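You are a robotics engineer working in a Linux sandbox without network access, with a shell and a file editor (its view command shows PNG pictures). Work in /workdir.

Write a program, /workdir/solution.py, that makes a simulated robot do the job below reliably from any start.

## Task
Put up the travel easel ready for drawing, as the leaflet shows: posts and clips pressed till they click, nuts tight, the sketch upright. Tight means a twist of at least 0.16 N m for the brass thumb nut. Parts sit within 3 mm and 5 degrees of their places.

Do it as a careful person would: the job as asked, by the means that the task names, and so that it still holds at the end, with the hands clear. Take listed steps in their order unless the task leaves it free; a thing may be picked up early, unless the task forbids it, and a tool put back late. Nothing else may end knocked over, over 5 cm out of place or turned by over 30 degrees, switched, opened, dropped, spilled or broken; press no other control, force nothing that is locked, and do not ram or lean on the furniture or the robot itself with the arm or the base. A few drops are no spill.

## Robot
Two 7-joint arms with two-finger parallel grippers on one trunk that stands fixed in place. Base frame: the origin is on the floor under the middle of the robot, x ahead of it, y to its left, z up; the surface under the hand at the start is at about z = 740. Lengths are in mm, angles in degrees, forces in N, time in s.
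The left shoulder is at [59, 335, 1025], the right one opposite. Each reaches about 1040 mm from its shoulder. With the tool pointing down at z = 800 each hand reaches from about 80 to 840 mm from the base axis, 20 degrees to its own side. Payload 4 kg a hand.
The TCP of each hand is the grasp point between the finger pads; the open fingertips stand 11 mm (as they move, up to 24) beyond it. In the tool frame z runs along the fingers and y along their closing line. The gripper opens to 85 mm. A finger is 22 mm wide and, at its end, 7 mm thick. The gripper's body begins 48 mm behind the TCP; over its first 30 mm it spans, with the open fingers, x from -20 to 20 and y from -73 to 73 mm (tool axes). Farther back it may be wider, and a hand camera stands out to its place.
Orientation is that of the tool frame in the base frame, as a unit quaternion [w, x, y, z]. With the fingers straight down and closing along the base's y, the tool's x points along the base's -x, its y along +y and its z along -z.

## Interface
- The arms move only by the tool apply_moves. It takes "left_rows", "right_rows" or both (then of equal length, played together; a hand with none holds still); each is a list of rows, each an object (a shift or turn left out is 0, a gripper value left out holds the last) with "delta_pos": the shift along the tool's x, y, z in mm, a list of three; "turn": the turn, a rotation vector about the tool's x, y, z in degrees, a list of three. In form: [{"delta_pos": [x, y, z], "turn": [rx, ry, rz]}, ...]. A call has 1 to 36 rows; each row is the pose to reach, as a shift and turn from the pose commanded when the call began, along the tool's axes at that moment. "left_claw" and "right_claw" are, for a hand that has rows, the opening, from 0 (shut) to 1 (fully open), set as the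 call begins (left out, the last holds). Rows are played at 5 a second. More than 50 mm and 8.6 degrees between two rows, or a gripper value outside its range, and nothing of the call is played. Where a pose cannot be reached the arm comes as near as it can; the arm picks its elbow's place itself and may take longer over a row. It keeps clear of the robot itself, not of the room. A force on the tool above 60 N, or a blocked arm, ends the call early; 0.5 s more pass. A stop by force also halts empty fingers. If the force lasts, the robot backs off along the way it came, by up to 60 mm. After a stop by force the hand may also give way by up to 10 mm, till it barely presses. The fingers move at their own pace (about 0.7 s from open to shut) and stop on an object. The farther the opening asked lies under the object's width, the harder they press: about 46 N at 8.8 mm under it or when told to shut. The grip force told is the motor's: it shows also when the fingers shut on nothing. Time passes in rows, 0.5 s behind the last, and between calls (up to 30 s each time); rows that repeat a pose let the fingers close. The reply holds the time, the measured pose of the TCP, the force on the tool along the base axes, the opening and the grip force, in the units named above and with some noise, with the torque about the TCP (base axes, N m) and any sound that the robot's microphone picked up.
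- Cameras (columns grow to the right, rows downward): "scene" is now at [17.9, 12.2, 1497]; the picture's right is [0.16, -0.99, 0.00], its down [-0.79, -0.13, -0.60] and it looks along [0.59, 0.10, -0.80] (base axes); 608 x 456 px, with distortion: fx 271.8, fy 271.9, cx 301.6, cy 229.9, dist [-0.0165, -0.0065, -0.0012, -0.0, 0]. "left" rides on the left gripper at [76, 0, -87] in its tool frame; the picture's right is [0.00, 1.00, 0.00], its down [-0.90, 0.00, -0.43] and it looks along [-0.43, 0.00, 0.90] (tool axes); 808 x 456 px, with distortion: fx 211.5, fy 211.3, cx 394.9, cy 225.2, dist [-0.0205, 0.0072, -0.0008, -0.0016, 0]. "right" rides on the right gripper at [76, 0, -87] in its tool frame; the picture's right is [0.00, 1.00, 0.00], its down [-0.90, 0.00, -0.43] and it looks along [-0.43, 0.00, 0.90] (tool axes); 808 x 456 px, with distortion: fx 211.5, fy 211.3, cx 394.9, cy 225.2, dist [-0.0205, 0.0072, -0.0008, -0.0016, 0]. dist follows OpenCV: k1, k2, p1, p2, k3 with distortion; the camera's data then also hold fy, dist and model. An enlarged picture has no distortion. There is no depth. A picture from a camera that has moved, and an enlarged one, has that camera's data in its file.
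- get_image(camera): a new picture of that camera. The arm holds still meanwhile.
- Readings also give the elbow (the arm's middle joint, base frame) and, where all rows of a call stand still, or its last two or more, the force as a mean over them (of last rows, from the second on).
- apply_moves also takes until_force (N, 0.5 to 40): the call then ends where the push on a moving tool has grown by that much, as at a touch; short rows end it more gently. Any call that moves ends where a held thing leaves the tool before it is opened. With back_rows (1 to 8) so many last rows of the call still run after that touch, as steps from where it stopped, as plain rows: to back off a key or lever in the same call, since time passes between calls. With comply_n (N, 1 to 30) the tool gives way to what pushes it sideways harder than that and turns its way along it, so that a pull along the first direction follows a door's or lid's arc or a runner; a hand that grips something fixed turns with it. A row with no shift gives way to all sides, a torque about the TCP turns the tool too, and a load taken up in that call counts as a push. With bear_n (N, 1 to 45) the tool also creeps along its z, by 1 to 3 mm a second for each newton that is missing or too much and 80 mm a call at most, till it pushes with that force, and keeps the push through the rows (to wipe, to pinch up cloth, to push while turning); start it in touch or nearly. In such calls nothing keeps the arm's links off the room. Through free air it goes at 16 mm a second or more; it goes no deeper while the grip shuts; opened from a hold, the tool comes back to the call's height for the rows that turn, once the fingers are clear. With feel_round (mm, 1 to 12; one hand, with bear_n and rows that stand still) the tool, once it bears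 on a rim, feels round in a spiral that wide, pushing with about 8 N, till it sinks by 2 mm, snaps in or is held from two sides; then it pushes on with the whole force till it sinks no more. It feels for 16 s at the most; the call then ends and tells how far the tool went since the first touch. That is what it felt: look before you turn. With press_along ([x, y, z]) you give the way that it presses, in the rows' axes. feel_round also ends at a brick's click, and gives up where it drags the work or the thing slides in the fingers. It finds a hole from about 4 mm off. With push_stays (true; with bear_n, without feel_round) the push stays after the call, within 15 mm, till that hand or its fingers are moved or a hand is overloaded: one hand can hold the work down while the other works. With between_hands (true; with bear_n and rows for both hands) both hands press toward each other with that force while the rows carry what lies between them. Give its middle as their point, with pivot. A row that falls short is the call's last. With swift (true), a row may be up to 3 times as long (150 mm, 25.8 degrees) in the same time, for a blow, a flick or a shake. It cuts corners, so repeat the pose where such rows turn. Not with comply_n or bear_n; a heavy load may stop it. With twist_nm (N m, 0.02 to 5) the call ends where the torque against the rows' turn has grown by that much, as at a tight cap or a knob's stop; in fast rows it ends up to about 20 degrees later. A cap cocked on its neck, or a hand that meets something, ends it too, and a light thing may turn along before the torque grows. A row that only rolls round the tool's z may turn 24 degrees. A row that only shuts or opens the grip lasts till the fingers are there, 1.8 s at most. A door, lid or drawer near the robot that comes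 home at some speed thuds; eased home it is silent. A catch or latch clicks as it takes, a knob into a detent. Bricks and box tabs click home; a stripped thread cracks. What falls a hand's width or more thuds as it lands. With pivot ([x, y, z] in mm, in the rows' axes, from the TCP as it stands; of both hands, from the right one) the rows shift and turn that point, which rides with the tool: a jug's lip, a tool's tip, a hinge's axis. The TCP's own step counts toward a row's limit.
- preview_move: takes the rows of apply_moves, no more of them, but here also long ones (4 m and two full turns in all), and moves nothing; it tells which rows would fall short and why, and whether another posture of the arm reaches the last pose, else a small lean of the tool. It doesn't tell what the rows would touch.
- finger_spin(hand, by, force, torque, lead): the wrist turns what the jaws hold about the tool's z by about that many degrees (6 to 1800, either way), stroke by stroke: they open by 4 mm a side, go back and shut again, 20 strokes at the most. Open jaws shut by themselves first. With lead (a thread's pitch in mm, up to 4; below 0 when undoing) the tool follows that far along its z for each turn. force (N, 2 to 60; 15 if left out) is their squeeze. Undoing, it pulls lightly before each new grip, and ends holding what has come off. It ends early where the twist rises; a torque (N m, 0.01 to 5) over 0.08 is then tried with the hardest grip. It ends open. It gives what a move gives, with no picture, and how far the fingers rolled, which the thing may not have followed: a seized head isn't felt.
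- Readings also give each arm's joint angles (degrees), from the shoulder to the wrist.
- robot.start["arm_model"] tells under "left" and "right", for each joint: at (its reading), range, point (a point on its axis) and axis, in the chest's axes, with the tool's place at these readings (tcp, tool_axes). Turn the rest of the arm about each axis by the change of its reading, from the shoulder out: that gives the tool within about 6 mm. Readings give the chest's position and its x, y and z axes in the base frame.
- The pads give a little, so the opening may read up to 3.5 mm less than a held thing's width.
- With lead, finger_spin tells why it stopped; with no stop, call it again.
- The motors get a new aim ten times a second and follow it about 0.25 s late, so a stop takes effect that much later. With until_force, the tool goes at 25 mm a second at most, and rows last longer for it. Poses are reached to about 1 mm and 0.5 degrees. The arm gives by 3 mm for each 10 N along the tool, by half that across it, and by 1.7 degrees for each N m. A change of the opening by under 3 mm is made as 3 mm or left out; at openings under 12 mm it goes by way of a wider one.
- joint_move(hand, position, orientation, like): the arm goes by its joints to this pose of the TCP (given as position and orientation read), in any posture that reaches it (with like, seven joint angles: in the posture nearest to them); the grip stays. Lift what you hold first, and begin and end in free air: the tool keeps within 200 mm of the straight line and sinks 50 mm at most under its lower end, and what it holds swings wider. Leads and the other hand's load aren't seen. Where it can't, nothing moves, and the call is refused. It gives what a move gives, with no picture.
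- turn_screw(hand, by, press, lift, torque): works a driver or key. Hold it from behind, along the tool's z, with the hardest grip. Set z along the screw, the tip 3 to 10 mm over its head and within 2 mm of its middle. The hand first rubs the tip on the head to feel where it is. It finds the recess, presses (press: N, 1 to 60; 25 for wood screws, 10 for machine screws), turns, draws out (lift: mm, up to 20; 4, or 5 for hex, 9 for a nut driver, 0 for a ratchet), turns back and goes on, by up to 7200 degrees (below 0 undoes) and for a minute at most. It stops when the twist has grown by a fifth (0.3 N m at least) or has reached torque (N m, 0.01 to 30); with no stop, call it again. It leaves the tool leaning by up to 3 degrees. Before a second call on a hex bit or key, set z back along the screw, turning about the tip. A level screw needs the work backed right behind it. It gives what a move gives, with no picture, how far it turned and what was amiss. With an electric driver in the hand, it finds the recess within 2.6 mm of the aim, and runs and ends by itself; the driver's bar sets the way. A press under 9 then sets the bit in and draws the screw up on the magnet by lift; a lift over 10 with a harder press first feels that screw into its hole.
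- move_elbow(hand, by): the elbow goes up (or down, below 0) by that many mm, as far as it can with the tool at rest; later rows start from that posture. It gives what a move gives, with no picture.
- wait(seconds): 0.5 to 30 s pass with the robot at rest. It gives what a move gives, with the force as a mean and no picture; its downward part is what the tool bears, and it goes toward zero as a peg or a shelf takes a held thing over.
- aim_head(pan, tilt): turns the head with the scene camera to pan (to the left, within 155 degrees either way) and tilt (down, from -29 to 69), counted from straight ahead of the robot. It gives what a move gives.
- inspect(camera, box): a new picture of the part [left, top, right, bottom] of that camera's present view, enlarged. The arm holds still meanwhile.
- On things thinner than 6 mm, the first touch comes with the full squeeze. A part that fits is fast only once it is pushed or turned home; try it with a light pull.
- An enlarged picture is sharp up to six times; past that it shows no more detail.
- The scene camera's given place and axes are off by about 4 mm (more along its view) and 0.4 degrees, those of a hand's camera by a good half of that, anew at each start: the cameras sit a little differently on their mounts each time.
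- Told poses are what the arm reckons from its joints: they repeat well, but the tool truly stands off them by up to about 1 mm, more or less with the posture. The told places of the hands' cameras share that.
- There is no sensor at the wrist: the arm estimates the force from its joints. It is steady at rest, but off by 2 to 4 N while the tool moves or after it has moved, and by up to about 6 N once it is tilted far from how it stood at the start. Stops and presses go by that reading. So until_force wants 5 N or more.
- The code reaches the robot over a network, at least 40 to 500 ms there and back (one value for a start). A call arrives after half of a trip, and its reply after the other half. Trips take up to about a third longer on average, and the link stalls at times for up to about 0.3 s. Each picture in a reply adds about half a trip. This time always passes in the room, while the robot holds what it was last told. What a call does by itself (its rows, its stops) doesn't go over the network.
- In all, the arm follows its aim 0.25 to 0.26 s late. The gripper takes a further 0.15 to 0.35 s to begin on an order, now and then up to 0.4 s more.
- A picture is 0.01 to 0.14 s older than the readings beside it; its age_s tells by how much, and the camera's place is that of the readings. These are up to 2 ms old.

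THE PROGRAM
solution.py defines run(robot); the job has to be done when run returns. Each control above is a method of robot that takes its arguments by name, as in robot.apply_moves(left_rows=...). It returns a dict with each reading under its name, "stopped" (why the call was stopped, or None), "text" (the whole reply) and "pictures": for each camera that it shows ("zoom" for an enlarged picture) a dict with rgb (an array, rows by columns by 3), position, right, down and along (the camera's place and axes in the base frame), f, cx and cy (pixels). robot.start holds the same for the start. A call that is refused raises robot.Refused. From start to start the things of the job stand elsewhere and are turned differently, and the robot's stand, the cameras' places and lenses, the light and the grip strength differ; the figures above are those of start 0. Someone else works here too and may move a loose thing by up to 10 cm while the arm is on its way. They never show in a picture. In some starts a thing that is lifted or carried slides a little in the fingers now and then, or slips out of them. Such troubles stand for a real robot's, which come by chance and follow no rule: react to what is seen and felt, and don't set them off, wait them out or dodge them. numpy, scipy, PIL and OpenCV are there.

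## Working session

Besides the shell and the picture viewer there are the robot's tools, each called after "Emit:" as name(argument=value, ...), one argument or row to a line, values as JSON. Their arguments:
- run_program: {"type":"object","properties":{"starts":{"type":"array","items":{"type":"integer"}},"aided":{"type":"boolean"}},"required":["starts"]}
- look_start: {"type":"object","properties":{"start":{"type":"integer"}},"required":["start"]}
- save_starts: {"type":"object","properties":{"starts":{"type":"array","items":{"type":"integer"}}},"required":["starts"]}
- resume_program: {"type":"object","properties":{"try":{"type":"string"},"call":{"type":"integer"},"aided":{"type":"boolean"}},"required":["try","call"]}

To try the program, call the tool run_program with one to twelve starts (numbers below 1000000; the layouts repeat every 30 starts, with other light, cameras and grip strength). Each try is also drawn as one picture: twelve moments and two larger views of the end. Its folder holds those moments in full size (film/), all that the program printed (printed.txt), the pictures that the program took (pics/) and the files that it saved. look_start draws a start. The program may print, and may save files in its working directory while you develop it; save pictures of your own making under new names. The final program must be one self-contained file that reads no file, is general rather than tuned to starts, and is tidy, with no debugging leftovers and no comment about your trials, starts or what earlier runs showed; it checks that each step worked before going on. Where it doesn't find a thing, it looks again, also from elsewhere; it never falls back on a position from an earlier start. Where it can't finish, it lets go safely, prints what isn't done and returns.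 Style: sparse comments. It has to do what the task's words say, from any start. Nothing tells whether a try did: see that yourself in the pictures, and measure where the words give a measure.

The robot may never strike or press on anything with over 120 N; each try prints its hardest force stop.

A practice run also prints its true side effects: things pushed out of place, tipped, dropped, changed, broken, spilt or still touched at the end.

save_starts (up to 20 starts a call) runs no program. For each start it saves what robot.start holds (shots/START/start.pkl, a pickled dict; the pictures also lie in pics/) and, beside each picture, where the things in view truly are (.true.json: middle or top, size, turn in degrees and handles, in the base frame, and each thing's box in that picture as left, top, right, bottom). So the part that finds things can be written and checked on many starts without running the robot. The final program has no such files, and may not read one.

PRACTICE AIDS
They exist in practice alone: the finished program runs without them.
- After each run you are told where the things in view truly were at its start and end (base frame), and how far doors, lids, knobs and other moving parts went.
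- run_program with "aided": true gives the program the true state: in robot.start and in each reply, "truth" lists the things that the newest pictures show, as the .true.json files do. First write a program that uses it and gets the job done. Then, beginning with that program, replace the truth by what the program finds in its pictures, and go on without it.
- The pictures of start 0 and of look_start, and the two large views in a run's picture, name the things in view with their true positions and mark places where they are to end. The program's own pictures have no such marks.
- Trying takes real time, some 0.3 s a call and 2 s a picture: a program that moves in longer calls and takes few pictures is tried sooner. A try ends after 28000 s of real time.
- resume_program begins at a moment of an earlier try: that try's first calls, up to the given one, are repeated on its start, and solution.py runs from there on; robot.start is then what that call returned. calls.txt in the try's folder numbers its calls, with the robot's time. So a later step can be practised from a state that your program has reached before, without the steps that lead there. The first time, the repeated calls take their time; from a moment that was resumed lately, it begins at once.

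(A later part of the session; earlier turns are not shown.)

View /tmp/a.png

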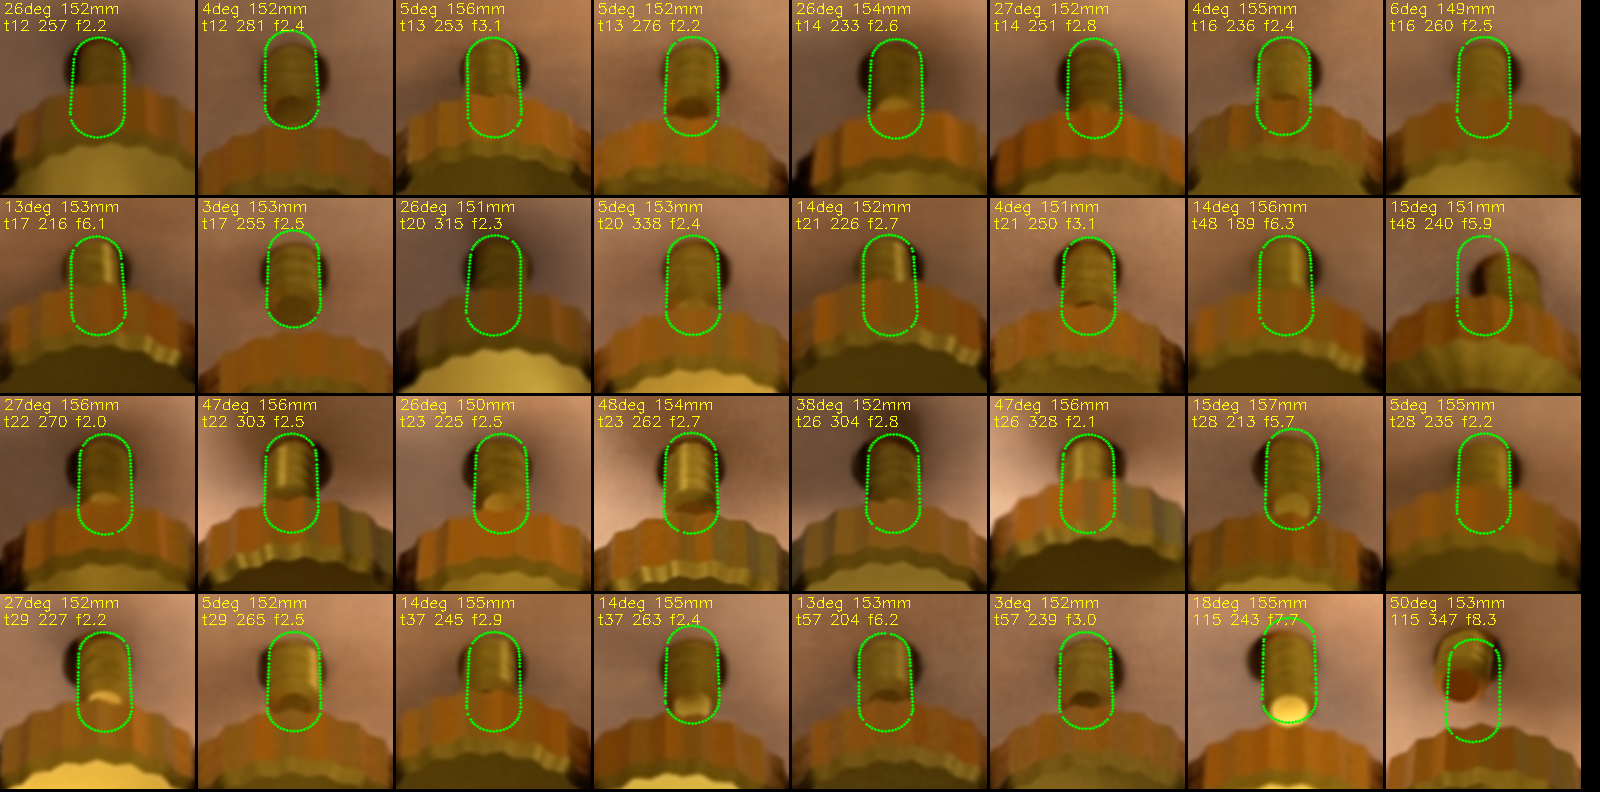

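```bash
cd /workdir; ls; ls dev; wc -l dev/[a-j]_*.py; cat dev/a_geom.py dev/b_models.py
```

```text
dev
pics
runs
shots
solution.py
start0
a_geom.py
b_models.py
build.py
c_vision.py
checks.py
clips.py
d_search.py
dry.py
dry30.py
e_robot.py
ed.py
f_table.py
g_plan.py
h_job.py
i_steps.py
k1.py
lab.py
lg.sh
lg2.sh
m1.py
m2.py
m3.py
m4.py
m5.py
m6.py
margin.py
mc.py
metro.py
mont.py
ortho.py
p1.py
p2.py
p3.py
plib.py
probe_lib.py
s1.py
sabotage.py
slips.py
t1.py
t2.py
t3.py
t4.py
t5.py
t6.py
t7.py
t8.py
t9.py
tools.py
truth.py
z_trace.py
  240 dev/a_geom.py
  238 dev/b_models.py
  250 dev/c_vision.py
   78 dev/d_search.py
  188 dev/e_robot.py
  264 dev/f_table.py
  154 dev/g_plan.py
  330 dev/h_job.py
  260 dev/i_steps.py
 2002 total
"""Puts up the travel easel as its leaflet shows.

Every part is known as a small solid model. A part is found by its colour and outline, and its
pose is then fitted to the edges in enlarged hand-camera pictures: before it is gripped, in the
hand next to its seat, and once more after it was let go. Lengths are in mm, angles in degrees.
"""
import collections
import contextlib
import functools
import itertools
import re

import cv2
import numpy as np
from scipy.optimize import least_squares
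from scipy.spatial import ConvexHull, cKDTree
from scipy.spatial.transform import Rotation

X, Y, Z = np.eye(3)
TABLE = 740.0


class Trouble(Exception):
    """A step did not work and may be tried again."""


# ---------------------------------------------------------------- poses (4 x 4 matrices)

def unit(v):
    v = np.asarray(v, float)
    return v / (np.linalg.norm(v, axis=-1, keepdims=True) + 1e-12)


def pose(place=(0, 0, 0), rotvec=(0, 0, 0)):
    T = np.eye(4)
    T[:3, :3] = Rotation.from_rotvec(rotvec, degrees=True).as_matrix()
    T[:3, 3] = place
    return T


def shift(x=0.0, y=0.0, z=0.0):
    T = np.eye(4)
    T[:3, 3] = x, y, z
    return T


def turn(axis, angle):
    return pose(rotvec=np.multiply(axis, angle))


def frame(place, y, z):
    T = shift(*place)
    T[:3, 2] = unit(z)
    T[:3, 0] = unit(np.cross(y, z))
    T[:3, 1] = np.cross(T[:3, 2], T[:3, 0])
    return T


def inv(T):
    return np.linalg.inv(T)


def carry(T, points):
    return np.asarray(points, float) @ T[:3, :3].T + T[:3, 3]


def moved(T, by):
    return shift(*by) @ T


def rotvec(T):
    return Rotation.from_matrix(T[:3, :3]).as_rotvec(degrees=True)


def apart(A, B):
    """Distance and angle between two poses."""
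    return np.linalg.norm(A[:3, 3] - B[:3, 3]), np.linalg.norm(rotvec(inv(A) @ B))


def angle(a, b):
    return np.degrees(np.arccos(np.clip(np.sum(unit(a) * unit(b), -1), -1, 1)))


def heading(v):
    return np.degrees(np.arctan2(v[1], v[0]))


def swing(a, b):
    """The shortest turn from direction a to direction b, as a rotation vector."""
    return unit(np.cross(a, b)) * angle(a, b)


def blend(A, B, step, turn_step=8.0, laps=0):
    """Poses from A (left out) to B; laps adds whole turns about the z axis."""
    tip = swing(A[:3, 2], B[:3, 2])
    roll = rotvec(inv(pose(rotvec=tip) @ A) @ B)[2] + 360 * laps
    way = B[:3, 3] - A[:3, 3]
    n = int(max(np.linalg.norm(way) / step, np.hypot(np.linalg.norm(tip), roll) / turn_step)) + 1
    poses = []
    for t in np.arange(1, n + 1) / n:
        T = pose(rotvec=tip * t) @ A @ turn(Z, roll * t)
        T[:3, 3] = A[:3, 3] + way * t
        poses.append(T)
    return poses


# ---------------------------------------------------------------- solid models

def box(x, y, z):
    return np.array(list(itertools.product(x, y, z)), float)


def square(half, z):
    return box((-half, half), (-half, half), (z,))


def oblong(x, y, z):
    return np.array([[x[0], y[0], z], [x[1], y[0], z], [x[1], y[1], z], [x[0], y[1], z]], float)


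def circle(radius, z, at=(0, 0), n=20):
    a = (np.arange(n) + 0.5) * 2 * np.pi / n
    return np.c_[at[0] + radius * np.cos(a), at[1] + radius * np.sin(a), np.full(n, z)]


def lathe(*rings, at=(0, 0), n=20):
    return np.vstack([circle(radius, z, at, n) for radius, z in rings])


def prism(outline, x):
    """An outline in y and z, drawn out along x."""
    return np.array([(u, y, z) for u in x for y, z in outline], float)


class Shape:
    """Convex solids, each with a tint, and the rims of holes (outline, outward normal) in them."""

    def __init__(self, solids, rims=(), step=1.2):
        self.solids = [np.asarray(corners, float) for corners, _ in solids]
        self.tints = [tint for _, tint in solids]
        self.corners = np.vstack(self.solids)
        self.size = np.ptp(self.corners, axis=0)
        self.middle = self.corners.min(0) + self.size / 2
        self.radius = np.linalg.norm(self.corners - self.middle, axis=1).max()
        self.hulls = [ConvexHull(corners) for corners in self.solids]
        self.faces = [h.equations[np.unique(h.equations.round(3) + 0.0, axis=0, return_index=True)[1]]
                      for h in self.hulls]
        self.planes = np.vstack(self.faces)
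        self.first = np.cumsum([0] + [len(f) for f in self.faces[:-1]])
        self.rims, self.step = rims, step

    @staticmethod
    def union(members):
        solids = [(carry(T, corners), tint) for shape, T in members
                  for corners, tint in zip(shape.solids, shape.tints)]
        rims = [(carry(T, outline), T[:3, :3] @ normal) for shape, T in members for outline, normal in shape.rims]
        return Shape(solids, rims, 1.5)

    def depth(self, points):
        """How far outside the shape the points lie, at least; below 0 they are inside."""
        return np.min([(faces[:, :3] @ points.T + faces[:, 3:]).max(0) for faces in self.faces], 0)

    def hides(self, eye, points, swell=-0.15):
        a = points @ self.planes[:, :3].T + self.planes[:, 3] - swell
        b = self.planes[:, :3] @ eye + self.planes[:, 3] - swell
        t = a / np.where(a == b, 1e-9, a - b)
        enter = np.where(a > 0, np.where(b < 0, t, 9), 0)
        leave = np.where(b > 0, np.where(a < 0, t, -9), 1)
        return (np.maximum.reduceat(enter, self.first, axis=1)
                < np.minimum.reduceat(leave, self.first, axis=1)).any(1)

    def edges(self):
        """Rows of point, direction, the normals of the two faces, and the solid (-1: a rim)."""
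        lines = []
        for k, hull in enumerate(self.hulls):
            normals = hull.equations[:, :3]
            for i, neighbours in enumerate(hull.neighbors):
                for c, j in enumerate(neighbours):
                    if j > i and normals[i] @ normals[j] < 0.9999:
                        a, b = hull.points[np.delete(hull.simplices[i], c)]
                        lines.append((a, b, normals[i], normals[j], k))
        for outline, normal in self.rims:
            for a, b in zip(outline, np.roll(outline, 1, 0)):
                lines.append((a, b, normal, unit(outline.mean(0) - (a + b) / 2), -1))
        rows = []
        for a, b, n1, n2, k in lines:
            n = max(1, round(np.linalg.norm(b - a) / self.step))
            rows += [[*(a + (b - a) * t), *unit(b - a), *n1, *n2, k] for t in (np.arange(n) + 0.5) / n]
        rows = np.array(rows)
        across = unit(rows[:, 6:9] - rows[:, 9:12]) * 0.5
        buried = np.minimum(self.depth(rows[:, :3] + across), self.depth(rows[:, :3] - across)) < -0.02
        return rows[~buried | (rows[:, 12] < 0)]

    @functools.cache
    def skin(self, spacing):
        """Rows of point, normal and solid, spread over the outer surface."""
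        rows = []
        for k, hull in enumerate(self.hulls):
            for triangle, plane in zip(hull.points[hull.simplices], hull.equations):
                apex = np.argmin(np.linalg.norm(np.roll(triangle, 1, 0) - np.roll(triangle, 2, 0), axis=1))
                a, b, c = np.roll(triangle, -apex, 0)
                for t in np.linspace(0, 1, int(np.linalg.norm(b - a) / spacing * 1.5) + 2):
                    line = np.linspace(a + t * (b - a), a + t * (c - a),
                                       int(t * np.linalg.norm(c - b) / spacing * 1.5) + 2)
                    rows.append(np.c_[line, np.tile([*plane[:3], k], (len(line), 1))])
        rows = np.vstack(rows)
        rows = rows[self.depth(rows[:, :3] + 0.1 * rows[:, 3:6]) > 0]
        cell = np.c_[np.round(rows[:, :3] / spacing), np.round(rows[:, 3:6])] + 0.0
        return rows[np.unique(cell, axis=0, return_index=True)[1]]

    def rests(self):
        """The poses in which the shape can lie on a level top, with its middle over the origin."""
        centre = np.average([(s.min(0) + s.max(0)) / 2 for s in self.solids], 0,
                            [h.volume for h in self.hulls])
        hull, rests = ConvexHull(self.corners), []
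        for plane in sorted(hull.equations, key=lambda plane: -np.abs(plane[:3]).max().round(4)):
            if any(angle(-T[2, :3], plane[:3]) < 20 for T in rests):
                continue
            T = pose(rotvec=swing(plane[:3], -Z) if plane[2] < 0.9999 else 180 * X)
            points = carry(T, self.corners)
            foot = points[points[:, 2] < points[:, 2].min() + 0.05, :2]
            rim = ConvexHull(foot, qhull_options='QJ').equations
            weight = carry(T, centre)
            if -(rim[:, :2] @ weight[:2] + rim[:, 2]).max() > 0.03 * (weight[2] - points[:, 2].min()):
                rests.append(moved(T, -np.r_[carry(T, self.middle)[:2], points[:, 2].min()]))
        return rests


def gap(shape, T, cloud):
    """The least distance, up to 40 mm, from a shape at T to a cloud of points."""
    points = T[:3, :3].T @ cloud.T - (T[:3, 3] @ T[:3, :3])[:, None]
    near = (np.abs(points - shape.middle[:, None]) < shape.size[:, None] / 2 + 40).all(0)
    return shape.depth(points[:, near].T).min(initial=40)


def headroom(shape, T):
    """How far the shape's lowest corner stands over the table."""
    return (T[..., 2, :3] @ shape.corners.T).min(-1) + T[..., 2, 3] - TABLE


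# ---------------------------------------------------------------- the parts
# The easel's frame lies on the table between the four sockets: x to the right, y to the back.

SLOPE = 25.0
DECK = 22.0
POST_X, POST_Y = 115.0, 68.0
SHORT_RISE = 30.0
TALL_RISE = SHORT_RISE + 2 * POST_Y * np.tan(np.radians(SLOPE))
COLLAR = 30.0
RAMP = shift(z=DECK + (SHORT_RISE + TALL_RISE) / 2) @ turn(X, SLOPE)
STUD_Y, ARM_THICK, LEDGE_THICK = -67.3, 15.6, 18.0
FACE = RAMP @ shift(0, STUD_Y + 20, ARM_THICK)
NOTCH_X, NOTCH_Y = 65.0, 150.0


def post_shape(rise, collar):
    top = shift(z=rise) @ turn(X, SLOPE)
    lean = np.tan(np.radians(SLOPE))
    neck = [(x, y, rise + y * lean - 2.4) for x in (-10, 10) for y in (-10, 10)]
    crown = carry(top, box((-8.5, 8.5), (-9.5, 9.5), (0,)))
    solids = [(np.vstack([square(10, 0), neck, crown]), 'wood'),
              (np.vstack([square(7, 0), square(7, -13.4), square(5, -16.1)]), 'wood'),
              (carry(top, lathe((4.04, 0), (4.04, 8.5), (2.3, 10.2), n=16)), 'pale')]
    if collar:
        solids.append((box((-13, 13), (-10, 10), (0, COLLAR)), 'wood'))
    return Shape(solids, step=0.8)


def base_shape():
    solids = [(box((x - 13, x + 13), (-90, 90), (3, DECK)), 'wood') for x in (-POST_X, POST_X)]
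    solids += [(box((-102, 102), (y - 8.8, y + 8.8), (7, 17)), 'wood') for y in (-72, 72)]
    solids += [(box((x - 1, x + 1), (-70, 70), (0, 3)), None) for x in (-POST_X, POST_X)]
    solids.append((box((128, 200), (-90, 16), (3, DECK)), 'wood'))
    rims = [oblong((x - 7.3, x + 7.3), (y - 7.3, y + 7.3), DECK)
            for x in (-POST_X, POST_X) for y in (-POST_Y, POST_Y)]
    rims += [oblong((169.4, 184.6), (-35.6, 5.6), DECK), circle(15.3, DECK, (177, -66))]
    return Shape(solids, [(rim, Z) for rim in rims], step=1.5)


def rail_shape():
    rims = [(oblong((x - 10.7, x + 10.7), (-10.7, 10.7), z), side * Z)
            for x in (-POST_X, POST_X) for z, side in ((0, -1), (12, 1))]
    return Shape([(box((-133, 133), (-17, 17), (0, 12)), 'wood')], rims)


def arm_shape():
    solids = [(box((-10, 10), (-91, 97), (0, ARM_THICK)), 'wood'),
              (lathe((3, ARM_THICK), (3, 43.2), (2.3, 44), at=(0, STUD_Y), n=12), 'brass')]
    return Shape(solids, [(circle(4.6, 0, (0, y)), -Z) for y in (-75, 75)])


def ledge_shape():
    solids = [(box((-140, 140), (-22, 20), (0, LEDGE_THICK)), 'wood'),
              (box((-98, 98), (-22, -17), (LEDGE_THICK, 25)), 'wood')]
    return Shape(solids, [(circle(3.8, z, (x, 0)), side * Z)
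                          for x in (-POST_X, POST_X) for z, side in ((0, -1), (LEDGE_THICK, 1))])


def board_shape():
    solids = [(box((-140, 140), (0, NOTCH_Y), (0, 6)), 'pale')]
    for low, high in (((-140, -85.5), (-140, -89)), ((-44.5, 44.5), (-41, 41)), ((85.5, 140), (89, 140))):
        solids.append((np.vstack([box(low, (NOTCH_Y,), (0, 6)), box(high, (157,), (0, 6))]), 'pale'))
    solids += [(box((x - 5, x + 5), (27, 116), (-8, 0)), 'wood') for x in (-98.5, 98.5)]
    return Shape(solids, step=2.0)


def clip_shape():
    solids = [(box((-20, 20), (0, 1.6), (-9.5, 9.5)), 'black')]
    for side in (-1, 1):
        wall = [(0, 7.9), (0, 9.5), (-19.2, 7.9), (-19.2, 9.5)]
        flare = [(-19.2, 7.9), (-19.2, 9.5), (-24.8, 10.5), (-24.8, 12.1)]
        solids += [(prism(np.multiply(part, (1, side)), (-20, 20)), 'black') for part in (wall, flare)]
    return Shape(solids, step=0.8)


def pencil_shape():
    along = turn(Y, 90)
    return Shape([(carry(along, lathe((4, -86), (4, 68), n=6)), 'green'),
                  (carry(along, lathe((3.5, 68), (1, 82), n=12)), 'pale'),
                  (carry(along, lathe((1, 82), (0.3, 86), n=6)), None)])


def holder_shape():
    rims = [(oblong((x - 7.6, x + 7.6), (-7.6, 7.6), 20), Z) for x in (-72, -24, 24, 72)]
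    return Shape([(box((-96, 96), (-22, 22), (0, 20)), 'pale')], rims, step=1.5)


SHAPES = {
    'base': base_shape(),
    'tall post': post_shape(TALL_RISE, True),
    'short post': post_shape(SHORT_RISE, False),
    'rail': rail_shape(),
    'arm': arm_shape(),
    'ledge': ledge_shape(),
    'nut': Shape([(lathe((11.2, 3), (11.8, 3.6), (11.8, 12.4), (11.2, 13)), 'brass'),
                  (lathe((7.4, 0), (7.4, 3)), 'brass')],
                 [(circle(3.3, 0), -Z), (circle(3.3, 13), Z)], step=0.8),
    'board': board_shape(),
    'pad': Shape([(box((-105, 105), (0, 148), (0, 9)), 'white')], step=2.0),
    'clip': clip_shape(),
    'bottle': Shape([(lathe((13, 0), (14.5, 2), (14.5, 7)), 'black'), (lathe((14.5, 7), (14.5, 31)), None),
                     (lathe((14.5, 31), (14.5, 38), (12, 43), (8, 45.7)), 'sepia'),
                     (lathe((10.1, 45.7), (10.1, 58), (5, 60)), 'white'),
                     (lathe((5, 60), (3, 72), n=12), 'white')], step=1.0),
    'eraser': Shape([(np.vstack([box((-7, 7), (-19, 19), (1, 25)), box((-6, 6), (-20, 20), (1, 25)),
                                box((-6, 6), (-19, 19), (0, 26))]), 'blue')], step=0.8),
    'pencil': pencil_shape(),
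    'holder': holder_shape(),
    'cradle': Shape([(box((x - 5, x + 5), y, z), 'pale') for x in (-45, 45)
                     for y, z in (((-15, 15), (0, 12)), ((-8, -5), (12, 19)), ((5, 8), (12, 19)))]
                    + [(box((-40, 40), (-10, 10), (0, 3)), 'pale')]),
    'rack': Shape([(box((-75, 75), (-76, 16), (0, 6)), None)]
                  + [(box((-75, 75), (y - 3, y + 3), (6, 28)), 'pale') for y in (-65, -46, -11, 5)], step=3),
    'leaflet': Shape([(carry(turn(X, 60), box((-210, 210), (0, 300), (0, 3))), 'white'),
                      (box((-209, 209), (4, 180), (0, 3)), None),
                      (prism([(8, 3), (172, 3), (140, 235)], (-128, 128)), None)], step=4),
}
UPRIGHT = turn(X, 90)
RIDERS = {
    'rack': [('board', shift(z=6) @ UPRIGHT), ('pad', shift(0, -51, 6) @ UPRIGHT)],
    'holder': [('tall post', shift(x, 0, 20)) for x in (-24, 24)],
    'cradle': [('pencil', shift(4, 0, 15.7))],
}


MOUNT = frame((75.6, 0, -86), (-0.9027, 0, -0.4303), (-0.4303, 0, 0.9027))


def fingertip(width):
    """How far the fingertips stand beyond the TCP at this opening."""
    return np.sqrt(57.13 ** 2 - (min(width, 85) / 2 - 4.93) ** 2) - 32.4


def open_pads():
    """The edges of the open finger pads that the hand's camera sees free of the linkage."""
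    tip = fingertip(85)
    arc = [(6 + 5 * np.cos(a), tip - 5 + 5 * np.sin(a)) for a in np.radians([0, 22.5, 45, 67.5, 90])]
    outline = [(x * side, z) for x, z in [(11, tip - 30), *arc] for side in (-1, 1)]
    pads = Shape([([(x, side * y, z) for x, z in outline for y in (42.7, 49.3)], 'black')
                  for side in (-1, 1)], step=0.5)
    x, _, z = pads.edges[:, :3].T
    pads.edges = pads.edges[(z > tip - 9) | (x < -10.9) & (z > tip - 29)]
    return pads


@functools.cache
def gripper(width, cameras=True):
    """The gripper at an opening, with the wrist and what stands out from it, in the tool's frame."""
    tip, gap = fingertip(width), width / 2
    arc = [(6 + 5 * np.cos(a), tip - 5 + 5 * np.sin(a)) for a in np.radians([0, 45, 90])]
    pad = [(x * side, y, z) for x, z in [(11, tip - 38), *arc] for side in (-1, 1) for y in (gap, gap + 6.6)]
    finger = prism([(gap + 6, tip - 5), (gap + 10, tip - 10), (gap + 15, tip - 32), (gap + 6, tip - 38)], (-8, 8))
    knuckle = prism([(gap + 6, tip - 38), (gap + 15, tip - 30), (gap + 30, tip - 47), (gap + 31, tip - 55),
                     (62 + width / 14, -66 - width / 4), (30, -95)], (-14, 14))
    link = prism([(gap + 3, tip - 42), (gap + 13, tip - 42), (20, -80), (6, -72)], (-20, 20))
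    solids = [np.multiply(part, (1, side, 1)) for part in (pad, finger, knuckle, link) for side in (-1, 1)]
    solids.append(np.vstack([box((-22, 22), (-38, 38), (-56,)), lathe((45, -100), (47, -360), n=8)]))
    if cameras:
        solids += [box((-60, -30), (-22, 22), (-128, -82)), box((40, 95), (-17, 17), (-118, -80)),
                   box((0, 84), (-47, 47), (-165, -130))]
    return Shape([(solid, 'black') for solid in solids])


# ---------------------------------------------------------------- how the parts are held

SPARE = 10.0


def yaws(count):
    return [turn(Z, 360 * k / count) for k in range(count)]


def grips(points, spans, bites, leans=60, toward=-Z, rolls=(np.eye(4),), skews=(), makeshift=False):
    """Rows for Grips. spans: closing line and width; bites: how far the fingertips go past the point."""
    rows = []
    for point, (line, width), lean, bite, side, roll, skew in itertools.product(
            points, spans, range(-leans, leans + 1, 15), bites, (1, -1), rolls, (0, *skews)):
        T = roll @ frame(point, side * line, carry(turn(line, lean), toward)) @ turn(X, skew)
        cost = 0.15 * (bites[0] - bite) + 0.02 * np.linalg.norm(np.subtract(point, points[0])) + 0.25 * abs(skew)
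        rows.append((T @ shift(z=bite - fingertip(width)), width, abs(lean), makeshift or skew != 0, cost + 2 * makeshift))
    return rows


class Grips:
    """Tool poses in a part's frame, each with the width between the pads and a cost.

    A makeshift grip only serves to fetch a part that lies awkwardly and to set it down elsewhere.
    """

    def __init__(self, shape, groups):
        rows = [(T, width, *rest) for T, width, *rest in itertools.chain(*groups)
                if gap(gripper(round(width + SPARE)), T, shape.skin(4)[:, :3]) > 2.5]
        self.poses, self.widths, self.leans, self.makeshift, self.costs = map(np.array, zip(*rows))


def flips(kind):
    middle = shift(*SHAPES[kind].middle)
    return [np.eye(4)] + [middle @ turn(axis, 180) @ inv(middle) for axis in (X, Y, Z)]


def round_spans(width):
    return [(T[:3, 0], width) for T in yaws(12)[:6]]


PENCIL_ROLLS = [turn(X, roll) for roll in (0, -30, 30, -60, 60, -15, 15)]
GRIPS = {kind: Grips(SHAPES[kind], groups) for kind, *groups in [
    ('tall post', grips([(0, 0, 64)], [(X, 20), (Y, 20)], (11, 6, 3), 135, skews=(-15, 15)),
     grips([(0, 0, 45), (0, 0, 82)], [(X, 20), (Y, 20)], (3,), 135, makeshift=True),
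     grips([(0, 0, 12)], [(X, 26), (Y, 20)], (3,), 135, makeshift=True)),
    ('short post', grips([(0, 0, 15)], [(X, 20), (Y, 20)], (9, 6, 3), 135, skews=(-15, 15))),
    ('rail', grips([(x, 0, 6) for x in (0, -28, 28, -56, 56, -84, 84)], [(Y, 34)], (4.3, 2.6, 0.5), 45)),
    ('arm', grips([(0, y, 7.5) for y in (0, -25, 25, 50)], [(X, 20)], (5.5, 4, 2, 0), 45, skews=(-12, 12)),
     grips([(0, STUD_Y, 33)], [(Y, 6)], (3.5,), 90, makeshift=True),
     *(grips([(0, y, 7.8) for y in (0, -35, 45)], [(Z, ARM_THICK)], (2,), 30, way, makeshift=True) for way in (X, -X))),
    ('ledge', grips([(x, -1, 9) for x in (0, -36, 36, -72, 72)], [(Y, 42)], (7, 5, 3), 45)),
    ('nut', grips([(0, 0, 8)], round_spans(23.6), (5.5, 2.5, 0.5), 45),
     grips([(0, 0, 5), (0, 0, 8)], [(Y, 23.6)], (3, 0.5), 120, Z, makeshift=True)),
    ('board', grips([(0, 135, 3)], [(Z, 6)], (4,), 45, -Y)),
    ('pad', grips([(0, 126, 4.5)], [(Z, 9)], (4,), 45, -Y)),
    ('clip', grips([(0, 2.5, z) for z in (-8, 8)], [(X, 40)], (7.5,), 90, -Y, skews=(-12, 12)),
     grips([(0, -14, z) for z in (-4, 4)], [(X, 40)], (7.5, 4), 90, Y, makeshift=True),
     grips([(x, -8, 0) for x in (-12, 12)], [(Z, 19)], (6, 2), 180, -Y, makeshift=True)),
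    ('eraser', grips([(0, 0, 21)], [(X, 14), (Y, 40)], (5, 3, 0), 45),
     grips([(0, 0, 17)], [(X, 14), (Y, 40)], (3, 1), 135, makeshift=True),
     grips([(0, 0, 13)], [(Z, 26)], (3,), 135, X, makeshift=True)),
    ('bottle', grips([(0, 0, 32)], round_spans(29), (7, 3)),
     grips([(0, 0, 26)], [(Y, 29)], (7, 3), 120, Z, makeshift=True)),
    ('pencil', grips([(x, 0, 0) for x in (0, -20, 20, -42, 42, -64, 60)], [(Y, 7)], (4.5, 2.2), 30, rolls=PENCIL_ROLLS)),
]}
# Turns that suit a part's seat as well, that leave its shape as it is, and that leave it much alike from afar.
SAME = {'rail': yaws(2), 'nut': yaws(12), 'bottle': yaws(12), 'eraser': yaws(2),
        'clip': [np.eye(4), turn(Y, 180)], 'pencil': PENCIL_ROLLS}
TWINS = dict(SAME, rail=flips('rail'), eraser=flips('eraser'), pencil=[turn(X, 60 * k) for k in range(6)])
ALIKE = {'tall post': yaws(4), 'short post': yaws(4) + [turn(X, 180) @ T for T in yaws(4)],
         'arm': yaws(2), 'ledge': yaws(2), 'pencil': yaws(2), 'cradle': yaws(2),
         'clip': [turn(X, 90 * k) for k in range(4)]}
```

```bash
cd /workdir; cat dev/h_job.py
```

```text
# ---------------------------------------------------------------- handling

class Worker:
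    """Finds parts, takes them and sets them down."""

    def __init__(self, robot):
        self.rig = Rig(robot)
        self.hands = [Hand(self.rig, name) for name in ('left', 'right')]
        self.table = Table()
        self.easel = self.table.easel
        self.head_error, self.sightings = np.eye(4), []
        self.part, self.failed, self.tried = None, [], None

    def glide(self, hand, goal, width=None):
        """Goes to a pose over everything on the table; false if the arm would not follow."""
        around = Surroundings(self.table, hand.thing)
        floor = 180 if self.easel.pose is None else 0
        for path in itertools.islice(ways(hand, goal, around, max(width or 0, hand.width), floor), 0, 5, 2):
            if hand.reaches(path):
                hand.follow(path, width)
                return True
        return False

    def send_home(self, hand):
        home = moved(hand.home, Z * 110) if hand.thing else hand.home
        if hand.drifted(80) or not self.glide(hand, home, None if hand.thing else 85):
            hand.line(hand.within_reach(moved(hand.pose, Z * max(home[2, 3] - hand.pose[2, 3], 1))))
            hand.untangle(home)
            if not hand.thing:
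                hand.jaws(85)
        elif hand.drifted(25):
            with contextlib.suppress(Trouble):
                hand.untangle(home)

    def travel(self, hand, goal, width=None):
        if hand.drifted(80) or not self.glide(hand, goal, width):
            self.send_home(hand)
            if not self.glide(hand, goal, width):
                raise Trouble(f'the {hand.name} hand has no way there')

    def park(self, but=None):
        for hand in self.hands:
            if apart(hand.pose, hand.home)[0] > 15 and (hand is not but or hand.drifted(50)):
                self.send_home(hand)

    def overview(self):
        self.park()
        self.rig.call('aim_head', pan=4, tilt=53)
        picture = stitch([self.rig.enlarge('scene', (u, v), 3) for v in (150, 295) for u in (108, 304, 500)])
        return View(picture, camera_pose(picture) @ self.head_error, self.rig.greys['scene'])

    def choices(self, tools, width, spare):
        """The tool poses that leave room round the hand, as (cost, hand, pose), the easiest first."""
        around = Surroundings(self.table, self.part)
        options = [(cost, hand, T) for hand in self.hands for cost, T in zip(pose_cost(hand, tools, Z), tools)]
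        for cost, hand, T in sorted(options, key=lambda option: option[0]):
            if np.isfinite(cost) and around.room(gripper(width), T) > spare:
                yield cost, hand, T

    def reach_for(self, tools, width, spare, hover=HOVER):
        """Takes the hand that suits best to just before one of the tool poses."""
        for _, hand, T in self.choices(np.array(tools), width, spare):
            self.park(but=hand)
            self.travel(hand, T @ shift(z=-hover), 85)
            return hand, T
        raise Trouble('neither hand reaches there')

    def hover(self, spot, distance=330):
        """Takes the hand that can best look down on a spot there."""
        tools = []
        for yaw, lean in itertools.product(yaws(12), (15, 30, 45)):
            T = yaw @ turn(Y, lean) @ DOWN
            eye = T @ MOUNT
            tools.append(moved(T, spot - eye[:3, 3] - distance * (eye[:3, 2] + 0.15 * eye[:3, 1])))
        return self.reach_for(tools, 85, 25, 0)[0]

    def correct_head(self, view, rough):
        """Finds how the head's camera sits from its sightings, and shifts what only it has seen."""
        rays, points = map(np.array, zip(*self.sightings))
        told = view.place @ inv(self.head_error)

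        def misses(error):
            seen = carry(inv(told @ pose(error[:3], error[3:])), points)
            return np.r_[np.cross(seen, rays).ravel() / 1.2, error / (4, 4, 6, 0.4, 0.4, 0.4)]

        error = least_squares(misses, np.zeros(6), loss='soft_l1').x
        self.head_error = pose(error[:3], error[3:])
        view.place = told @ self.head_error
        for thing in self.table.known():
            if thing in rough:
                ray, offset = view.place[:3, :3] @ rough[thing], view.place[:3, 3] - thing.middle
                thing.pose = moved(thing.pose, offset - ray * offset[2] / ray[2])

    def confirm(self, view, finds):
        """Looks from above at what the head has found; true if all of it is there."""
        rough, blanks = {thing: unit(carry(inv(view.place), thing.middle)) for thing in finds}, len(self.table.blanks)
        while things := [thing for thing in self.table.known() if thing in rough and thing.kind not in FITTINGS]:
            near = np.array([thing.middle for thing in things if np.linalg.norm(thing.middle - things[0].middle) < 240])
            spot = (near.min(0) + near.max(0) + 2 * things[0].middle) / 4
            try:
                hand = self.hover(spot)
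            except Trouble:
                del rough[things[0]]
                continue
            close = hand.look(spot + square(150, 0))
            for thing in things:
                if thing.pose is not None and (thing is things[0] or self.table.shows(close, thing)):
                    ray = rough.pop(thing)
                    if not self.table.measure(thing, hand.look(thing.corners(40)) if thing.upset else close):
                        self.table.find(thing.carrier or thing, close, np.add.outer(spot[:2], (-170, 170)))
                    elif not thing.upset:
                        self.sightings.append((ray, thing.middle))
                        self.correct_head(view, rough)
        return len(self.table.blanks) == blanks

    def survey(self):
        """Looks from the head for what has moved or is missing."""
        view = self.overview()
        self.table.review(view)
        for _ in range(3):
            known = self.table.known()
            self.table.find_lost(view)
            if self.confirm(view, self.table.known(*known)):
                break

    def find_lost(self, kind=None):
        """Finds what is missing, if need be by searching from above."""
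        self.survey()
        spots = [carry(thing.last, thing.shape.middle)[:2] for thing in self.table.lacks() if thing.last is not None]
        for spot in spots + list(itertools.product((660, 360), (-420, -140, 140, 420))):
            if self.table.lacks():
                with contextlib.suppress(Trouble):
                    view = self.hover(np.r_[spot, TABLE]).look(np.r_[spot, TABLE] + square(150, 0))
                    self.table.find_lost(view, np.add.outer(spot, (-170, 170)))
        for thing in self.table.lacks(kind or 'base'):
            raise Trouble(f'the {thing.kind} is not to be seen')

    def take_stock(self):
        for hand in self.hands:
            if not (hand.calibrate() or hand.calibrate()):
                hand.mount = MOUNT
        self.find_lost()

    def stops(self, thing, seat, spacing):
        """Where a thing may be set down: its seat, a free socket, or the table."""
        E = self.easel.pose
        stops = [(E @ seat.release @ same, E[:3, :3] @ seat.out * (seat.depth + GAP), 0, seat.turned(same))
                 for same in SAME.get(seat.kind, [np.eye(4)])]
        if 'post' in seat.kind:
            for socket in self.free_sockets(thing):
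                for yaw in yaws(4):
                    loose = Seat(None, seat.kind, socket.place @ yaw @ shift(z=3), socket.depth - 3)
                    stops.append((E @ loose.place, Z * (loose.depth + GAP), 2.5, loose))
        rests = [rest for rest in thing.shape.rests
                 if steady(thing.kind, rest) or thing.upset and angle(rest[2, :3], thing.pose[2, :3]) < 3]
        spots = self.table.free_spots(thing.shape.radius, spacing, 50000 // spacing ** 2)
        for spot, yaw, rest in itertools.product(spots, yaws(12), rests):
            stops.append((shift(*spot) @ yaw @ rest, Z * GAP, 3.5, None))
        return stops

    def free_sockets(self, thing):
        taken = [place for _, place in self.table.members[1:]]
        taken += [inv(self.easel.pose) @ other.pose for other in self.table.known(thing, self.easel)]
        return [seat for seat in POSTS if all(apart(seat.place, place)[0] > 20 for place in taken)]

    def plan(self, things, seat):
        """The best plan for any of the things; the table is searched more closely for room if need be."""
        for spacing in (70, 35):
            plan = min((Plan(self.hands, self.table, thing, self.stops(thing, seat, spacing), self.failed)
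                        for thing in things), key=lambda plan: plan.cost)
            if plan.legs:
                break
        return plan

    def bring(self, seat, chosen=None):
        """Takes a part in a grip that suits its seat; gives the hand and the seat, turned to suit the grip."""
        for _ in range(10):
            plan = self.plan([chosen] if chosen else [thing for thing in self.table.known() if thing.kind == seat.kind], seat)
            chosen = plan.thing
            if not plan.legs:
                if chosen.upset or lies(chosen.shape, chosen.pose):
                    self.drag(chosen)
                self.table.forget(chosen)
                raise Trouble(f'the {seat.kind} could not be gripped where it lay')
            start, stop, hand, grip = plan.legs[0]
            hand = self.hands[hand]
            self.tried = hand, plan.grips.poses[grip]
            if not self.take(hand, chosen, plan.stops[start][0], plan.grips.poses[grip], plan.grips.widths[grip]):
                continue
            T, _, toll, target = plan.stops[stop]
            if toll == 0:
                return hand, target
            if target:
                self.insert(hand, target)
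            else:
                self.lay_down(hand, T)
            self.let_go(hand, lying=target is None)
        raise Trouble(f'the {seat.kind} does not keep still')

    def drag(self, thing):
        """Presses on a part with the shut fingers and draws it into the open, or over from its side."""
        around, cloud, options = Surroundings(self.table, thing), thing.cloud(), []
        top = cloud[np.argmax(cloud[:, 2] - 0.3 * np.linalg.norm((cloud - thing.middle)[:, :2], axis=1))]
        for way in (yaw[:3, 0] * length for yaw in yaws(16) for length in (30, 70)):
            gaps = [gap(thing.shape, moved(thing.pose, way * t), around.all) for t in np.linspace(0, 1, 9)]
            if min(gaps) > min(gaps[0], 3) - 1:
                astray = np.linalg.norm((top + way)[:2] - (480, 0))
                options.append((0.15 * astray + 20 * unit(way) @ thing.pose[:3, 2] - gaps[-1], way))
        tools = np.array([shift(*top + 5 * Z) @ yaw @ turn(Y, lean) @ DOWN @ shift(z=-fingertip(0))
                          for yaw in yaws(12) for lean in (0, -15, 15, -30, 30)])
        options.sort(key=lambda option: option[0])
        for (_, way), (_, hand, T) in itertools.product(options, self.choices(tools, 0, 1)):
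            path = np.array([moved(T, way * t - 5 * Z) for t in (0, 0.5, 1)])
            if np.isfinite(pose_cost(hand, path, Z)).all() and min(around.room(gripper(0), at) for at in path) > 2:
                self.park(but=hand)
                self.travel(hand, T @ shift(z=-HOVER), 0)
                hand.line(T @ shift(z=-8))
                hand.feel(moved(T, -8 * Z), 6)
                hand.press(-Z, 7)
                hand.move(blend(hand.pose, moved(hand.pose, way), 4), until_force=11)
                thing.pose = moved(thing.pose, way)
                return hand.withdraw()

    def take(self, hand, thing, planned, grip, width):
        """Looks at a thing once more and lifts it; false if it lies otherwise than was planned for."""
        self.park(but=hand)
        self.travel(hand, planned @ grip @ shift(z=-HOVER), 85)
        if not self.table.measure(thing, hand.look(thing.corners(16))):
            raise Trouble(f'the {thing.kind} is not where it was')
        found = likest(thing.kind, thing.pose, planned)
        T, around = found @ grip, Surroundings(self.table, thing)
        if max(apart(found, planned)) > 12 or np.isinf(around.grip_cost(T, width) + hand.strain(T)):
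            return False
        hand.line(T @ shift(z=-32), width + SPARE, step=12)
        deeper = 3 if thing.kind == 'pencil' and thing.upset else 0
        if hand.feel(T @ shift(z=deeper), 9) < 2.5 + deeper:
            hand.jaws(width - 4 if thing.kind in GENTLE else 0)
        if abs(hand.width - width + 1) > 3.5:
            hand.jaws(max(hand.width, width) + SPARE)
            hand.withdraw()
            self.table.forget(thing)
            raise Trouble(f'the {thing.kind} did not come between the fingers')
        hand.thing, hand.held = thing, inv(hand.pose) @ found
        hand.held[1, 3] -= carry(hand.held, grip[:3, 3])[1]
        thing.last, thing.pose, thing.carrier = found, None, None
        hand.line(hand.within_reach(moved(hand.pose, Z * 35)), step=9)
        return True

    def measure_load(self, hand, view):
        """Finds how the part sits in the hand; false if the view does not show it."""
        thing, tool = hand.thing, hand.pose
        fit = wide_fit(thing.shape, tool @ hand.held, view, self.table.others(),
                       (1.2, 0.4, 1.2, 0.4, 0.8, 0.4), (9, 0, 9, 0, 15, 0), tool)
        if fit.support > 0.5:
            hand.held = inv(tool) @ fit.pose
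        return fit.support > PLAIN.get(thing.kind, 0.5)

    def measure_easel(self, view, near, loads=()):
        easel = self.easel
        fit = wide_fit(easel.shape, laid(SHAPES['base'], easel.pose), view, self.table.others(easel) + list(loads),
                       (3, 3, 0.6, 0.2, 0.2, 0.5), (12, 12, 0, 0, 0, 2), shift(*near))
        if fit.support < 0.5:
            self.table.forget(easel)
            raise Trouble('the easel is not where it was')
        easel.pose = fit.pose

    def aim(self, hand, seat):
        """Measures the part in the hand and the easel beside it; gives the tool's pose that seats the part."""
        thing, home = hand.thing, self.easel.pose @ seat.release
        corners = np.vstack([carry(T, thing.shape.corners) for T in (home, hand.pose @ hand.held)])
        view = hand.look((corners[:, None] + box((-25, 25), (-25, 25), (0,))).reshape(-1, 3))
        if not self.measure_load(hand, view) and not self.failed:
            raise Trouble(f'the {thing.kind} is not in the hand as it was taken')
        self.measure_easel(view, home[:3, 3], [(thing.shape, hand.pose @ hand.held)])
        return self.easel.pose @ seat.release @ inv(hand.held)

    def offer(self, hand, seat):
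        """Holds the part just off its seat; gives the tool's pose that seats it, and the way out."""
        tool, out = self.easel.pose @ seat.release @ inv(hand.held), self.easel.pose[:3, :3] @ seat.out
        for _ in range(3):
            above = moved(tool, out * (seat.depth + GAP))
            if max(apart(hand.pose, above)) > 25:
                self.travel(hand, above)
            else:
                hand.line(above)
            tool = self.aim(hand, seat)
            if max(apart(moved(tool, out * (seat.depth + GAP)), hand.pose)) < 4:
                break
        return tool, out

    def insert(self, hand, seat):
        """Guides the part into its seat till it stops; gives how far it still stands off."""
        past = 2 if seat.name else 0
        for _ in range(3):
            tool, out = self.offer(hand, seat)
            hand.line(moved(tool, out * (seat.depth + 4)))
            left = hand.feel(moved(tool, -out * past), 8, slow=10) - past
            if left > SEATED and seat.kind not in SHEETS:
                left -= hand.press(-out, 9, feel_round=4)
                hand.press(-out, 1.5)
            if left < SEATED or seat.kind in SHEETS and left < 8:
                return left
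            hand.line(moved(hand.pose, out * (seat.depth + 5 - left)), step=6)
        raise Trouble(f'the {seat.kind} does not go in')

    def lay_down(self, hand, T, height=GAP):
        thing = hand.thing
        self.travel(hand, moved(T, Z * height) @ inv(hand.held))
        self.measure_load(hand, hand.look(carry(hand.pose @ hand.held, thing.shape.corners * 1.6)))
        hand.line(moved(T, Z * (height - 6)) @ inv(hand.held))
        hand.feel(moved(T, -Z * 1.5) @ inv(hand.held), 6)

    def let_go(self, hand, lying=False):
        thing, T = hand.thing, hand.pose @ hand.held
        hand.jaws(hand.width + SPARE)
        thing.pose, hand.thing = laid(thing.shape, T) if lying else T, None
        thing.upset &= lying
        hand.withdraw()

    def empty_hands(self):
        """Puts back what a hand still holds."""
        for hand in self.hands:
            if hand.thing and hand.width < 3:
                hand.thing = None
            if hand.thing:
                self.lay_down(hand, hand.thing.last, 35)
                self.let_go(hand, lies(hand.thing.shape, hand.thing.last))
                self.part = None
```

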